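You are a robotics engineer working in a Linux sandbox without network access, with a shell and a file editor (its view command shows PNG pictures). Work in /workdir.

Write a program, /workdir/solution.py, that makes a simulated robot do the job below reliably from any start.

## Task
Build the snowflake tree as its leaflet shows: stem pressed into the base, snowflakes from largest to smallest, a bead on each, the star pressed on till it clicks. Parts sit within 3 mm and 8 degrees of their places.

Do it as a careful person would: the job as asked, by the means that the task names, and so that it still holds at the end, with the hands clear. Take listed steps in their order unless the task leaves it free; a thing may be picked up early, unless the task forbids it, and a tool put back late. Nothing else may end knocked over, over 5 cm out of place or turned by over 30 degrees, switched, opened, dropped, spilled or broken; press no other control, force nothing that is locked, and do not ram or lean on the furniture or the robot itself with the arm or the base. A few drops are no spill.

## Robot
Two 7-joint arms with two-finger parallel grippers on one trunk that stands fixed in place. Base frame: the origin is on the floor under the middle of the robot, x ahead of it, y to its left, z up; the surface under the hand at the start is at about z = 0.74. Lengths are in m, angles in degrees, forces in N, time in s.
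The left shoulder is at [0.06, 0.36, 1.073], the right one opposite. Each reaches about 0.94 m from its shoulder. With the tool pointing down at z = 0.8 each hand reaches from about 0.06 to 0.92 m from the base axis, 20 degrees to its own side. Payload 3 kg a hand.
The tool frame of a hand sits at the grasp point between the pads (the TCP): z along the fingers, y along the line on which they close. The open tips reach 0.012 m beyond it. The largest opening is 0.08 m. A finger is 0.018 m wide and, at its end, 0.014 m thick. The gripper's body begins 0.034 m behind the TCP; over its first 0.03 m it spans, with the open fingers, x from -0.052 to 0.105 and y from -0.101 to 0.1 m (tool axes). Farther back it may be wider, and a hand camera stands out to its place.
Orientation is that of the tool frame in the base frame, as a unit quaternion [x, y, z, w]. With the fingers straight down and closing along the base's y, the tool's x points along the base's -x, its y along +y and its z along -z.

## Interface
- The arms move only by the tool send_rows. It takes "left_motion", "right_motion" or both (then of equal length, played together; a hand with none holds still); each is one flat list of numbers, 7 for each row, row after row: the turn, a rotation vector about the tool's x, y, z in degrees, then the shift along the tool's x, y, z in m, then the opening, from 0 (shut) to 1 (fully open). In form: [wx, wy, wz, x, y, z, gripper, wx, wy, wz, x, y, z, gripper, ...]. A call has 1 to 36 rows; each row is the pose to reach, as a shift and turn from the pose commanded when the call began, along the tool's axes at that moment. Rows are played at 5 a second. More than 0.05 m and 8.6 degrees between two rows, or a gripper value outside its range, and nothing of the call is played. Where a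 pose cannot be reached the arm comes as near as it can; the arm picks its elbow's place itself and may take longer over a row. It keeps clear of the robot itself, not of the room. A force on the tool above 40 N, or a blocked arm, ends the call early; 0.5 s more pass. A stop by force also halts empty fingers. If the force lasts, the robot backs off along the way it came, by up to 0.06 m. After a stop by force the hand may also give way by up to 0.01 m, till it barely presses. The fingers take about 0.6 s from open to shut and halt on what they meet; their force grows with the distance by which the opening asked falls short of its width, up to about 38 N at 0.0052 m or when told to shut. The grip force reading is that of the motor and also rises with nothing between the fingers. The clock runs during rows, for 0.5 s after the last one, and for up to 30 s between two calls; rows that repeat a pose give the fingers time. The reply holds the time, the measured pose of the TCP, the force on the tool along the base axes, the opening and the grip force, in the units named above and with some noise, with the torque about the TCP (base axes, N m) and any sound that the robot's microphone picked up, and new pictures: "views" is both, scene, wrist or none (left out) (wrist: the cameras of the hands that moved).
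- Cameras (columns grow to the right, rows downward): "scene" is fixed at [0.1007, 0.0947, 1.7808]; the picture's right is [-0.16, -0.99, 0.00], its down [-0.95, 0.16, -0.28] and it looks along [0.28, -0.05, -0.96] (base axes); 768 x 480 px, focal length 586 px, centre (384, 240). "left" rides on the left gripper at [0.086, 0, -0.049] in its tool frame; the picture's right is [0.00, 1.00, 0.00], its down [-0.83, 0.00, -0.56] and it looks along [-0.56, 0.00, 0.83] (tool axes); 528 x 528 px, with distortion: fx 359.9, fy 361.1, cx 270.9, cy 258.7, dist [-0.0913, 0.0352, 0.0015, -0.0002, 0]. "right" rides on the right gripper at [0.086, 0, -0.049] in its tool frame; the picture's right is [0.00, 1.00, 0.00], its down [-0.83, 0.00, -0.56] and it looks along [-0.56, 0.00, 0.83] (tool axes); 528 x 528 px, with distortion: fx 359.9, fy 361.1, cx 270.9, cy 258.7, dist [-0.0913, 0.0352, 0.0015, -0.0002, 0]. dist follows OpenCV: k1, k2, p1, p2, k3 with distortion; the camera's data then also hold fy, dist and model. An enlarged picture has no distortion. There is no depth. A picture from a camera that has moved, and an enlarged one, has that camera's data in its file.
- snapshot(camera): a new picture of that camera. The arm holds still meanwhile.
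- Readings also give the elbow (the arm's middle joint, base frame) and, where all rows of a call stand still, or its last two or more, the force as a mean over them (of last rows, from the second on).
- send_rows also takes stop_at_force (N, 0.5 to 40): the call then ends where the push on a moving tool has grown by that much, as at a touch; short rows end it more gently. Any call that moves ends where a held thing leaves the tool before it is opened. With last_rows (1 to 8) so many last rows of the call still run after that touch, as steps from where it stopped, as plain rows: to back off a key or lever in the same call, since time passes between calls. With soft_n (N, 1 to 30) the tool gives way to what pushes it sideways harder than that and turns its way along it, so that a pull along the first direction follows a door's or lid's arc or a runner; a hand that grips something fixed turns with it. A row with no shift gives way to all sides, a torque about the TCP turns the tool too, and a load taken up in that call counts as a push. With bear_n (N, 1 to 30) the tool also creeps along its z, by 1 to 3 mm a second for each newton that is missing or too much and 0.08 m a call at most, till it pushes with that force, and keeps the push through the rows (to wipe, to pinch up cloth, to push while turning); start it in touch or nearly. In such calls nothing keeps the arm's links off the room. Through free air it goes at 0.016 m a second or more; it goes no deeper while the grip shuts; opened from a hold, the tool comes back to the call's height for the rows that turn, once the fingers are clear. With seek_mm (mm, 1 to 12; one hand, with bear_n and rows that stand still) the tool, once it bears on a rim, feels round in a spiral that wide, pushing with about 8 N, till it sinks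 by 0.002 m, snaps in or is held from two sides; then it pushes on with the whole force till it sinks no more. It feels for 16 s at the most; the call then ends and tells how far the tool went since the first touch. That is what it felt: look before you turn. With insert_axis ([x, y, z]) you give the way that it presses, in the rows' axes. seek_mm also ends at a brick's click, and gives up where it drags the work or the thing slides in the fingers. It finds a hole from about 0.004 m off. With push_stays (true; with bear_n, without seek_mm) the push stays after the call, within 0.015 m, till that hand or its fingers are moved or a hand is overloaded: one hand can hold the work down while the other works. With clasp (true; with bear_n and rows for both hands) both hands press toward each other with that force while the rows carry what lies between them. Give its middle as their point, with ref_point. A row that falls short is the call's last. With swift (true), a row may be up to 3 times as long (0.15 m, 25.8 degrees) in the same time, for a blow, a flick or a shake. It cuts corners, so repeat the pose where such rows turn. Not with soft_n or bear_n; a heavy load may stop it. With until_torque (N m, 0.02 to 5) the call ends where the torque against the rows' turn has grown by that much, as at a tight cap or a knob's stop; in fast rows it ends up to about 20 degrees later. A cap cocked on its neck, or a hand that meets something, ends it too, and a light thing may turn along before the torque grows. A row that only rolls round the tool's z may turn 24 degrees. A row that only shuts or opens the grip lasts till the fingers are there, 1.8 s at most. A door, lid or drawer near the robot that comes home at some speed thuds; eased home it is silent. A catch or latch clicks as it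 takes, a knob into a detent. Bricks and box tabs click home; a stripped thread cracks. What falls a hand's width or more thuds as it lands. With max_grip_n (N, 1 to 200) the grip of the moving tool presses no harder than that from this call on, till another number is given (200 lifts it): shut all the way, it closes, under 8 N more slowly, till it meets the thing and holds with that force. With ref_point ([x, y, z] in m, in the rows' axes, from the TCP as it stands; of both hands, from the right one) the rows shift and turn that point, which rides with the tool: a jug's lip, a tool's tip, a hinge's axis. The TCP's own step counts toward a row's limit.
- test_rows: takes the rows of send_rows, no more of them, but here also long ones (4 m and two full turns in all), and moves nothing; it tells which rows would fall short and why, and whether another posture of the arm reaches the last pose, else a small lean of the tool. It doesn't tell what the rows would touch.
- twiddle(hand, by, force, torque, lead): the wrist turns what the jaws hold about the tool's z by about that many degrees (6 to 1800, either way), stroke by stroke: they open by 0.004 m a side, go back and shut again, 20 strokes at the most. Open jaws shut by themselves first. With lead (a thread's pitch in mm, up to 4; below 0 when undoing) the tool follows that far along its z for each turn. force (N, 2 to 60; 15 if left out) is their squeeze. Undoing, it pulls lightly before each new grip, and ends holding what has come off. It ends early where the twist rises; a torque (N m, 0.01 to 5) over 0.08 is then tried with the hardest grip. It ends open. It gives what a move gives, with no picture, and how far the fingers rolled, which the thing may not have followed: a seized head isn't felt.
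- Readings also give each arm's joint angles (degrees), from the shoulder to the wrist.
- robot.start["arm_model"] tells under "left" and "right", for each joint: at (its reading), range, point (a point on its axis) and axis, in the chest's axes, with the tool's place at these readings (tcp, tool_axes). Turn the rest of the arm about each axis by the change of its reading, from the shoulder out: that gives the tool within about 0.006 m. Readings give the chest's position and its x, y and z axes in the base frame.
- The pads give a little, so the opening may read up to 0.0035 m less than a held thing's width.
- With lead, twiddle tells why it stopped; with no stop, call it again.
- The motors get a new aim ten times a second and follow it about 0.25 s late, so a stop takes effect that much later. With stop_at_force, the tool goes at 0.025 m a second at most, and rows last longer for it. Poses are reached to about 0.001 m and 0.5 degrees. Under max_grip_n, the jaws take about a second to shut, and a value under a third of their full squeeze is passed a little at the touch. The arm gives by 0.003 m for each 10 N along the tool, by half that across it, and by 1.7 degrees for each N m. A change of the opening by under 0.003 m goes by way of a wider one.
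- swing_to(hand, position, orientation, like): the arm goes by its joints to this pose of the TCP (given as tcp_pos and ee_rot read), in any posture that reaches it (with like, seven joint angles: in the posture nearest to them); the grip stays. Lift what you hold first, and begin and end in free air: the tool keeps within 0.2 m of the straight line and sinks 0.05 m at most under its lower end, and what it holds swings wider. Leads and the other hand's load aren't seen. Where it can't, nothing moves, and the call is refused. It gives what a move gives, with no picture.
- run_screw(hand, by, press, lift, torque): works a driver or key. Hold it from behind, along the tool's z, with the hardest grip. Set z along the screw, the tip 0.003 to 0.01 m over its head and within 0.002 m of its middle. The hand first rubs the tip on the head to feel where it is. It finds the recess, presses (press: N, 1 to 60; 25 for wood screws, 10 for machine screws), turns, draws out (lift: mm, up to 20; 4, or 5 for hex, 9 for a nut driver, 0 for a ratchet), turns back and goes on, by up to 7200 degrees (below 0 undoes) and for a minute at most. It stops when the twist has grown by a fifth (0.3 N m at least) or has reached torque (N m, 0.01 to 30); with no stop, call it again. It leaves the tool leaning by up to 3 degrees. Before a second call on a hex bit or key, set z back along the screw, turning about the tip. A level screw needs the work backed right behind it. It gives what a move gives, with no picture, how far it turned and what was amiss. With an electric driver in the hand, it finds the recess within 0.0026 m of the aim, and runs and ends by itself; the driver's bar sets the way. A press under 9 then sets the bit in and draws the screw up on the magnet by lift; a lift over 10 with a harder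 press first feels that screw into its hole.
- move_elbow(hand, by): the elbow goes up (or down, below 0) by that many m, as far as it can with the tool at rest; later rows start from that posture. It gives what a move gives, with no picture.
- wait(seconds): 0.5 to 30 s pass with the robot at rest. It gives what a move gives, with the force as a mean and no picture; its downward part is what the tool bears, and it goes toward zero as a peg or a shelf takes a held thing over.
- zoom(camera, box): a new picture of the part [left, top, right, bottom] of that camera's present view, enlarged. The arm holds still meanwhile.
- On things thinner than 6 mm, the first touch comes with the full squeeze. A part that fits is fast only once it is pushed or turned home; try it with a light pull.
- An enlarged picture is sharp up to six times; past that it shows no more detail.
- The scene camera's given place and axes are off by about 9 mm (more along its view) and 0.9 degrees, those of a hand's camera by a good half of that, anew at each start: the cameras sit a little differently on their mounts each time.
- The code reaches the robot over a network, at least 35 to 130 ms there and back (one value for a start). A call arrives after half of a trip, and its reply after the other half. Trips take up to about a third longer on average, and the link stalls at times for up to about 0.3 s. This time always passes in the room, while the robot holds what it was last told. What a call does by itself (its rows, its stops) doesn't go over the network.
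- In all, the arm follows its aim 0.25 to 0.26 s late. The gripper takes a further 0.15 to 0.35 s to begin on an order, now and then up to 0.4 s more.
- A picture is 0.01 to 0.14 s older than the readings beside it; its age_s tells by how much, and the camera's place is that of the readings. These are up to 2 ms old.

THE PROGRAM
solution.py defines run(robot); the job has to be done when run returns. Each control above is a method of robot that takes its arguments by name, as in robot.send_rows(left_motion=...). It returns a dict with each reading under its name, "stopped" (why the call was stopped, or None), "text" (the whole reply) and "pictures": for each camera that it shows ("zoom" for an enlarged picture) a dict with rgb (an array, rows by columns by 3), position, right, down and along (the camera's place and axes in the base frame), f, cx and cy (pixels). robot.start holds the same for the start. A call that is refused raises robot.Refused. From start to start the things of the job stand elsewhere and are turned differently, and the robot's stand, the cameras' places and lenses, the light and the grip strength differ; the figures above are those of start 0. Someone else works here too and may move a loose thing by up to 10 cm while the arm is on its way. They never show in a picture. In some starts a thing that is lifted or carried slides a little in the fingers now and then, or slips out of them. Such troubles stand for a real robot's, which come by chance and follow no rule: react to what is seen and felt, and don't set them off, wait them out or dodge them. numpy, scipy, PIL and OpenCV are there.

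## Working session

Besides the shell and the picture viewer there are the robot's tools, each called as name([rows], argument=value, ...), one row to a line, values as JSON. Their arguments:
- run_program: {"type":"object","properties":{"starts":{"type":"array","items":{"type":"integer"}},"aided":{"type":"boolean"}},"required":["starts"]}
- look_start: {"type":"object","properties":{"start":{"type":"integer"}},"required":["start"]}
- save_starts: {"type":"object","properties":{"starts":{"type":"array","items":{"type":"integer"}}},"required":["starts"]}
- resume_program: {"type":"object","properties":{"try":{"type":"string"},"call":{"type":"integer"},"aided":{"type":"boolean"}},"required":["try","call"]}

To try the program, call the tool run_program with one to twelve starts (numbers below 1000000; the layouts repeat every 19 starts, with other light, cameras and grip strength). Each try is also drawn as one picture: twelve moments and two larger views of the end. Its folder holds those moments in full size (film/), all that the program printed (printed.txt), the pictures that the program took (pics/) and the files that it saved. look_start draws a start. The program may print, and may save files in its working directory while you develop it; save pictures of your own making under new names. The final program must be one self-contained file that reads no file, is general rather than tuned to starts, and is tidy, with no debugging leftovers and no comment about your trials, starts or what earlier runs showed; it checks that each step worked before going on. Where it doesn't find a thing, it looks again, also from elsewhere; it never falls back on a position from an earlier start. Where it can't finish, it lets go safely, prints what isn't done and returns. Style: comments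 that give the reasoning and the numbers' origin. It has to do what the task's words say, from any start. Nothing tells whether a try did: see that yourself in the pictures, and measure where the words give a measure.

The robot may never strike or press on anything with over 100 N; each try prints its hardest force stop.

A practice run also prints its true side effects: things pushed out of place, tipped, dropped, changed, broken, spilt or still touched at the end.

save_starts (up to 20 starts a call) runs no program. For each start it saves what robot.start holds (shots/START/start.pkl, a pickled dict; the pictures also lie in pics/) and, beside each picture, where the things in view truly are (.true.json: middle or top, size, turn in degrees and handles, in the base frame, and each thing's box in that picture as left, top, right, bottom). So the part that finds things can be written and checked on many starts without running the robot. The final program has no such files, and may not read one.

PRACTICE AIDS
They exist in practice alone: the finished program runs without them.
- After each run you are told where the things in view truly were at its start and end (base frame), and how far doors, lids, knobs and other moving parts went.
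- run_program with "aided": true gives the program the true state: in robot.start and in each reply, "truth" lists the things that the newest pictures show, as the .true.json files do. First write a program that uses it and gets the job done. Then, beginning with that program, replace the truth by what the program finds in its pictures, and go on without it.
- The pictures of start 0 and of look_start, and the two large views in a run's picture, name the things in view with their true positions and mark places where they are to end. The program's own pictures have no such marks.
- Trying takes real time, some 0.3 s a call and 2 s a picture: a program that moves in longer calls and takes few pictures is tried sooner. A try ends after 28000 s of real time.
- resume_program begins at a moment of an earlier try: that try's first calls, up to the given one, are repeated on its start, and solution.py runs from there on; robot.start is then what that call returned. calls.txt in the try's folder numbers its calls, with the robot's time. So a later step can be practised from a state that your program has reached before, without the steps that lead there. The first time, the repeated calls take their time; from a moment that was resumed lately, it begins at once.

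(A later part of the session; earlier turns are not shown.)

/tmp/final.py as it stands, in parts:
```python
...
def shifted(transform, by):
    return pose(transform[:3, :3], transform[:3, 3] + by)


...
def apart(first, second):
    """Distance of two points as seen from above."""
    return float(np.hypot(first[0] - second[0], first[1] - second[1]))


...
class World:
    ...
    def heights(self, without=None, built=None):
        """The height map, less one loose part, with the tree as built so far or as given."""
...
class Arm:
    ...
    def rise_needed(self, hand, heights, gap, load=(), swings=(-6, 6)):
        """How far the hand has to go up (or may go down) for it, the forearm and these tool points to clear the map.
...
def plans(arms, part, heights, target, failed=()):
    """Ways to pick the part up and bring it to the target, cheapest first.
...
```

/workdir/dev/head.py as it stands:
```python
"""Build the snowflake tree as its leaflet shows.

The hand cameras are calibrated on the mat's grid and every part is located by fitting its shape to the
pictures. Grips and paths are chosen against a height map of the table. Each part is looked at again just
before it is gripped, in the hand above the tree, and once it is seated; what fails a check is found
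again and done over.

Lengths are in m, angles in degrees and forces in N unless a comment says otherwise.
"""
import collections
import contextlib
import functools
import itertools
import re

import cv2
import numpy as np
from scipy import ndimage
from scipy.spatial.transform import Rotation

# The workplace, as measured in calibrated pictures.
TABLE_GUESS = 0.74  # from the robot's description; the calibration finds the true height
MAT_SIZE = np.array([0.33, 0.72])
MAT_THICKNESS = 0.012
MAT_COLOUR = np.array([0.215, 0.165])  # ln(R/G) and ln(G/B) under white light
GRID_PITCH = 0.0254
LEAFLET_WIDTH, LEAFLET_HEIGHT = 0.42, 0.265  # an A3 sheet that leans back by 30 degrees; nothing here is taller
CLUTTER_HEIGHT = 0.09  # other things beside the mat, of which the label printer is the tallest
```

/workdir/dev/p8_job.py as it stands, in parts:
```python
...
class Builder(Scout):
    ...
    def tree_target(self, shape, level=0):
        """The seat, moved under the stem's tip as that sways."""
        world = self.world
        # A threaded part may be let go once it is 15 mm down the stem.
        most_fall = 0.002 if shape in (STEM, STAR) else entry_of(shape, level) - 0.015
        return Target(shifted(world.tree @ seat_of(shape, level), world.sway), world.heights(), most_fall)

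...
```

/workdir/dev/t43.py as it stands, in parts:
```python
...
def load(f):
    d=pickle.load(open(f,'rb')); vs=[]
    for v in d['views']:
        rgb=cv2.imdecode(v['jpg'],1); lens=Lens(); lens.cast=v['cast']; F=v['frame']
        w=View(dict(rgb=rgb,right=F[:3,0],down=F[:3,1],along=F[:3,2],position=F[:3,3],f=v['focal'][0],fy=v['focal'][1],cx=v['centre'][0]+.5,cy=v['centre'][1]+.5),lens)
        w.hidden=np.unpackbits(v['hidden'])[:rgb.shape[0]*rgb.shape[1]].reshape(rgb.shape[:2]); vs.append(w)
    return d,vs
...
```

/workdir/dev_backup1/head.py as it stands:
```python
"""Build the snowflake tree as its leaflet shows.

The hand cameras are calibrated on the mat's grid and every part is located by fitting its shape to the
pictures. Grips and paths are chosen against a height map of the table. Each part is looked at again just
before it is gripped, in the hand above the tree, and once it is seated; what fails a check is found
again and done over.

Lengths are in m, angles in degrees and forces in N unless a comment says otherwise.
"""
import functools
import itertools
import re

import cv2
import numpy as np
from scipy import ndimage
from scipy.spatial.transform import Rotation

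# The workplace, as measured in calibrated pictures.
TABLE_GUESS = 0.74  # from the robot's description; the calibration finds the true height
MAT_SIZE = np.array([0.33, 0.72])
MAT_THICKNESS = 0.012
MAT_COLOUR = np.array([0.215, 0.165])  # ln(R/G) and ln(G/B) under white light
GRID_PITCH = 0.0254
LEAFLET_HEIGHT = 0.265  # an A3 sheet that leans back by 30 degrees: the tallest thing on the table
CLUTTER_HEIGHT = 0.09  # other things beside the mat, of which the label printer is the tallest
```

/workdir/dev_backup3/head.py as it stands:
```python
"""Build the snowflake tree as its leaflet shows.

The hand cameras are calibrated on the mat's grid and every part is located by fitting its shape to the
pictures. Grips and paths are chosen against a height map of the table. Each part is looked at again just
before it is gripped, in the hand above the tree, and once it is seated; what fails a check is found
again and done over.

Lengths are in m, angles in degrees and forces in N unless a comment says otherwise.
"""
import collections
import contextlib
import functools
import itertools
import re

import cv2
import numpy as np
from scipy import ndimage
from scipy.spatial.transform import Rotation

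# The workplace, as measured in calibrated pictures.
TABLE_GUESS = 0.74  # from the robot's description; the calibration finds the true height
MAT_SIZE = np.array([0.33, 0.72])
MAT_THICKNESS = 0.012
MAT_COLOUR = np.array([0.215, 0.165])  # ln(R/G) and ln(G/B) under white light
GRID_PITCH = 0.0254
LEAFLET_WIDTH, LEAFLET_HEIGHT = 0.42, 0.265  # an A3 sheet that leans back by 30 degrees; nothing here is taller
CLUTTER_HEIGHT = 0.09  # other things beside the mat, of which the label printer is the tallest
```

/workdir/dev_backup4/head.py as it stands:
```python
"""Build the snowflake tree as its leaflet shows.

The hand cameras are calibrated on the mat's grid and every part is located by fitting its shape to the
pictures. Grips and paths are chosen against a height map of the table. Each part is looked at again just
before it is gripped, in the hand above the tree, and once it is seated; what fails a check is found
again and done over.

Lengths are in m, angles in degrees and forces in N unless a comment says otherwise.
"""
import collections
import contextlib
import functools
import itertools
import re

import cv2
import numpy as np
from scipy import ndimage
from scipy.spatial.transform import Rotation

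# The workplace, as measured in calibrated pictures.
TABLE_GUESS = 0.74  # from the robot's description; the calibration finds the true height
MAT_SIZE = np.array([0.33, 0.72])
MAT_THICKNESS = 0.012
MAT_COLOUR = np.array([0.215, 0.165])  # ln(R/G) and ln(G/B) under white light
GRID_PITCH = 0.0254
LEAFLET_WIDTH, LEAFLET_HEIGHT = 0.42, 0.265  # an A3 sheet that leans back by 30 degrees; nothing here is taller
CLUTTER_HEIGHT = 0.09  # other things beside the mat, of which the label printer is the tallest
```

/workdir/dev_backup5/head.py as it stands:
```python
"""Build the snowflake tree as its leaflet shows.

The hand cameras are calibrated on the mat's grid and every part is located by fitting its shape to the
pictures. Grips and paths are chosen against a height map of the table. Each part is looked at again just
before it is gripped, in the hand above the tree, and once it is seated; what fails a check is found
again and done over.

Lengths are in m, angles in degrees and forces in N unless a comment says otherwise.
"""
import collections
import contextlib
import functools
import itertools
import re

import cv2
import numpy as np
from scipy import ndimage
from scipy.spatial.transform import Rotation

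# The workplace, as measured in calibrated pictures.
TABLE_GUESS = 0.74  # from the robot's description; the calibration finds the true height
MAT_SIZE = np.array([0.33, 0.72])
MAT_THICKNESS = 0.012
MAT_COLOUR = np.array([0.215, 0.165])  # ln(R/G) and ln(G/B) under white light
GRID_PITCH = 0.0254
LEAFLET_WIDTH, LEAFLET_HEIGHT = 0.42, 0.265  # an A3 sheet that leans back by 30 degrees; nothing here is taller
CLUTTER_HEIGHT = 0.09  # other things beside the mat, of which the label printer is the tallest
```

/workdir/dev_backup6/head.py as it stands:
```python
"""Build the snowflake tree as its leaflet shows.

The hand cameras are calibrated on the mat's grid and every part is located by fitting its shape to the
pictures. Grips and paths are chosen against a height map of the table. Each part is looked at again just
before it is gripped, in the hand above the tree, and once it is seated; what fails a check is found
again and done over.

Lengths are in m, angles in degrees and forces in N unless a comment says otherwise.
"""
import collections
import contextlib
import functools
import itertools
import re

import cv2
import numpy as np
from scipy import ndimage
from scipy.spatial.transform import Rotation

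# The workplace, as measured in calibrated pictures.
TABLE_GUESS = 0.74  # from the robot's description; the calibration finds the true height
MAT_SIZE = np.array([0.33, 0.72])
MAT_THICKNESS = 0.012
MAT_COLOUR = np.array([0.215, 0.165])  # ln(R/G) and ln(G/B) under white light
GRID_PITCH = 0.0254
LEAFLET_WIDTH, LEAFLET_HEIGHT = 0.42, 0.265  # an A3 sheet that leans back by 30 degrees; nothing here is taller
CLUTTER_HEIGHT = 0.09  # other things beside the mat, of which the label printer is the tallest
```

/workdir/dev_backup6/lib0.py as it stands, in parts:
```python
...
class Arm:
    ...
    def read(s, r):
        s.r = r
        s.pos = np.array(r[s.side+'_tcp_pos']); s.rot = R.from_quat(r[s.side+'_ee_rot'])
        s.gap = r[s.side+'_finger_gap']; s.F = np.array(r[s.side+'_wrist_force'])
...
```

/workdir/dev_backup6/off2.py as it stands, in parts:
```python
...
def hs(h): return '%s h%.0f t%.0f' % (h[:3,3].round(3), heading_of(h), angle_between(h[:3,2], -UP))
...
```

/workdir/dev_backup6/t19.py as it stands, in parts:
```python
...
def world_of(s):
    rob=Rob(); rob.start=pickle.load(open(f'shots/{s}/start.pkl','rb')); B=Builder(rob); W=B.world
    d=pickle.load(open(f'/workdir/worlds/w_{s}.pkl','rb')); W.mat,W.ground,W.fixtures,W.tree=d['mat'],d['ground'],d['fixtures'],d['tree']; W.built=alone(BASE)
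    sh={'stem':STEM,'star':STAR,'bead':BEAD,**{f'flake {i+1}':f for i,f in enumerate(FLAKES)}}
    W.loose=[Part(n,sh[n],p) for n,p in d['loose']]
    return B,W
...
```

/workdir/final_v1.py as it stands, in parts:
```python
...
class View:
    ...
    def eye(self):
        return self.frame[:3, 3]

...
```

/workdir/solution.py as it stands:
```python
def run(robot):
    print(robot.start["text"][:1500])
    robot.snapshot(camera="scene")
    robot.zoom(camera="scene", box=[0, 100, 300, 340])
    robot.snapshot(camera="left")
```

View /tmp/m.png

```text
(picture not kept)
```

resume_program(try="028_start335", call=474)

```text
start 335: the program ran to its end; ended at 800 s after 3 calls; force stops 0; side effects: none; picture: runs/029_start335/film.png
truly, at the start (base frame, m): huge green snowflake middle [0.635, 0.35, 0.766], turned -90.0 degrees; red wooden bead middle [0.752, 0.347, 0.747], turned -31.0 degrees; large white snowflake middle [0.64, -0.205, 0.766], turned -67.0 degrees; red wooden bead middle [0.63, 0.449, 0.747], turned -157.0 degrees; large green snowflake middle [0.49, 0.34, 0.766], turned -44.0 degrees; red wooden bead middle [0.713, 0.185, 0.759], turned 8.0 degrees; medium white snowflake middle [0.5, -0.2, 0.766], turned -21.0 degrees; red wooden bead middle [0.497, -0.081, 0.759], turned -101.0 degrees; medium green snowflake middle [0.65, 0.215, 0.766], turned 2.0 degrees; red wooden bead middle [0.357, -0.051, 0.747], turned -157.0 degrees; small white snowflake middle [0.655, -0.075, 0.766], turned 25.0 degrees; red wooden bead middle [0.405, 0.197, 0.759], turned -135.0 degrees; small green snowflake middle [0.54, 0.22, 0.766], turned 48.0 degrees; red wooden bead middle [0.372, 0.139, 0.747], turned 6.0 degrees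; tree stem middle [0.55, -0.08, 0.845], turned -90.0 degrees; gold star topper middle [0.435, -0.125, 0.783], turned -90.0 degrees
truly, at the end (base frame, m): huge green snowflake middle [0.589, 0.071, 0.8], turned -94.0 degrees; red wooden bead middle [0.752, 0.347, 0.747], turned -31.0 degrees; large white snowflake middle [0.589, 0.07, 0.819], turned -59.0 degrees; red wooden bead middle [0.63, 0.449, 0.747], turned -157.0 degrees; large green snowflake middle [0.589, 0.07, 0.823], turned -31.0 degrees; medium white snowflake middle [0.5, -0.2, 0.766], turned -21.0 degrees; red wooden bead middle [0.497, -0.081, 0.759], turned -101.0 degrees; medium green snowflake middle [0.588, 0.07, 0.857], turned -19.0 degrees; red wooden bead middle [0.606, 0.143, 0.762], turned -15.0 degrees; small white snowflake middle [0.655, -0.075, 0.766], turned 25.0 degrees; red wooden bead middle [0.589, 0.071, 0.832], turned -141.0 degrees; small green snowflake middle [0.54, 0.22, 0.766], turned 48.0 degrees; red wooden bead middle [0.588, 0.07, 0.847], turned 0.0 degrees; tree stem middle [0.589, 0.07, 0.852], turned -91.0 degrees; gold star topper middle [0.435, -0.125, 0.783], turned -90.0 degrees; address label middle [0.676, 0.51, 0.815], turned -90.0 degrees
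truly, parts that move: red mailer right inner wall turns from 90 (shut) to 0 (open) degrees: 0 at the start, 0 to 0 on the way, 0 at the end
time: 799.4
left_tcp_pos: [0.6188, 0.4535, 0.7881]
left_ee_rot: [0.791, 0.595, 0.094, -0.109]
left_wrist_force: [0.2, -0.2, -0.1]
left_moment: [-0.01, 0.01, -0.02]
left_finger_gap: 0.0569
left_gripper_force: 0.1
left_joint angles: [-2.1, 31.0, -6.0, 122.9, -30.9, 26.2, -85.4]
left_elbow: [0.2937, 0.3761, 1.3034]
right_tcp_pos: [0.4224, -0.4178, 1.1692]
right_ee_rot: [-0.545, 0.764, 0.2, 0.28]
right_wrist_force: [-0.2, -0.5, 0.2]
right_moment: [0.02, -0.02, 0.03]
right_finger_gap: 0.0433
right_gripper_force: 0.0
right_joint angles: [3.1, -39.0, -25.3, 143.2, 25.9, 73.3, -96.0]
right_elbow: [-0.0802, -0.4022, 1.3622]
left joints allow a turn about the tool's z of: [140.0, -260.0]
chest position: [0.0002, -0.0001, 1.073]
chest axes: [[1.0, 0.0001, -0.0001], [-0.0001, 1.0, 0.0], [0.0001, 0.0, 1.0]]
```

```bash
cd /workdir; cp final_v1.py solution.py; cat > /tmp/tri.py <<'E'
import pickle,numpy as np
np.set_printoptions(precision=4,suppress=True)
V=pickle.load(open('/tmp/v.pkl','rb'))
def tri(px):
    A=np.zeros((3,3)); b=np.zeros(3); R=[]
    for (F,f,c),p in zip(V,px):
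        if p is None: continue
        d=F[:3,:3]@np.append((np.array(p)-c)/f,1); d/=np.linalg.norm(d); M=np.eye(3)-np.outer(d,d); A+=M; b+=M@F[:3,3]; R.append((M,F[:3,3]))
    x=np.linalg.solve(A,b); return x,[round(1e3*np.linalg.norm(M@(x-o)),1) for M,o in R]
for n,px in dict(front_near=[(299,330),(320,285),(280,243)],front_far=[(346,377),(407,260),(281,147)],rear_near=[(214,389),(351,378),(411,243)],rear_far=[(266,430),(428,366),(422,147)],
   top_rear_near=[(150,412),(334,433),(484,282)],top_rear_far=[(237,475),None,(521,96)],bar_near=[(251,337),(303,323),(316,271)]).items(): print(n,*tri(px))
E
python /tmp/tri.py; grep -l "address label" shots/*/pics/*.true.json | head -20; python - <<'E'
import json,glob
seen=set()
for f in sorted(glob.glob('/workdir/shots/*/pics/*.true.json')):
    for t in json.load(open(f))['things']:
        if 'label' in t['name'] and f.split('/')[3] not in seen: seen.add(f.split('/')[3]); print(f.split('/')[3],t)
E
```

```text
front_near [0.6334 0.4793 0.8143] [np.float64(0.2), np.float64(0.8), np.float64(0.9)]
front_far [0.6336 0.5388 0.8133] [np.float64(1.2), np.float64(1.2), np.float64(0.4)]
rear_near [0.718  0.4796 0.8157] [np.float64(0.9), np.float64(0.5), np.float64(1.3)]
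rear_far [0.7153 0.5371 0.8212] [np.float64(4.1), np.float64(4.0), np.float64(1.9)]
top_rear_near [0.7616 0.456  0.8266] [np.float64(2.5), np.float64(4.5), np.float64(3.4)]
top_rear_far [0.7713 0.5671 0.8146] [np.float64(0.7), np.float64(0.7)]
bar_near [0.659  0.4599 0.817 ] [np.float64(3.3), np.float64(2.3), np.float64(1.0)]
```

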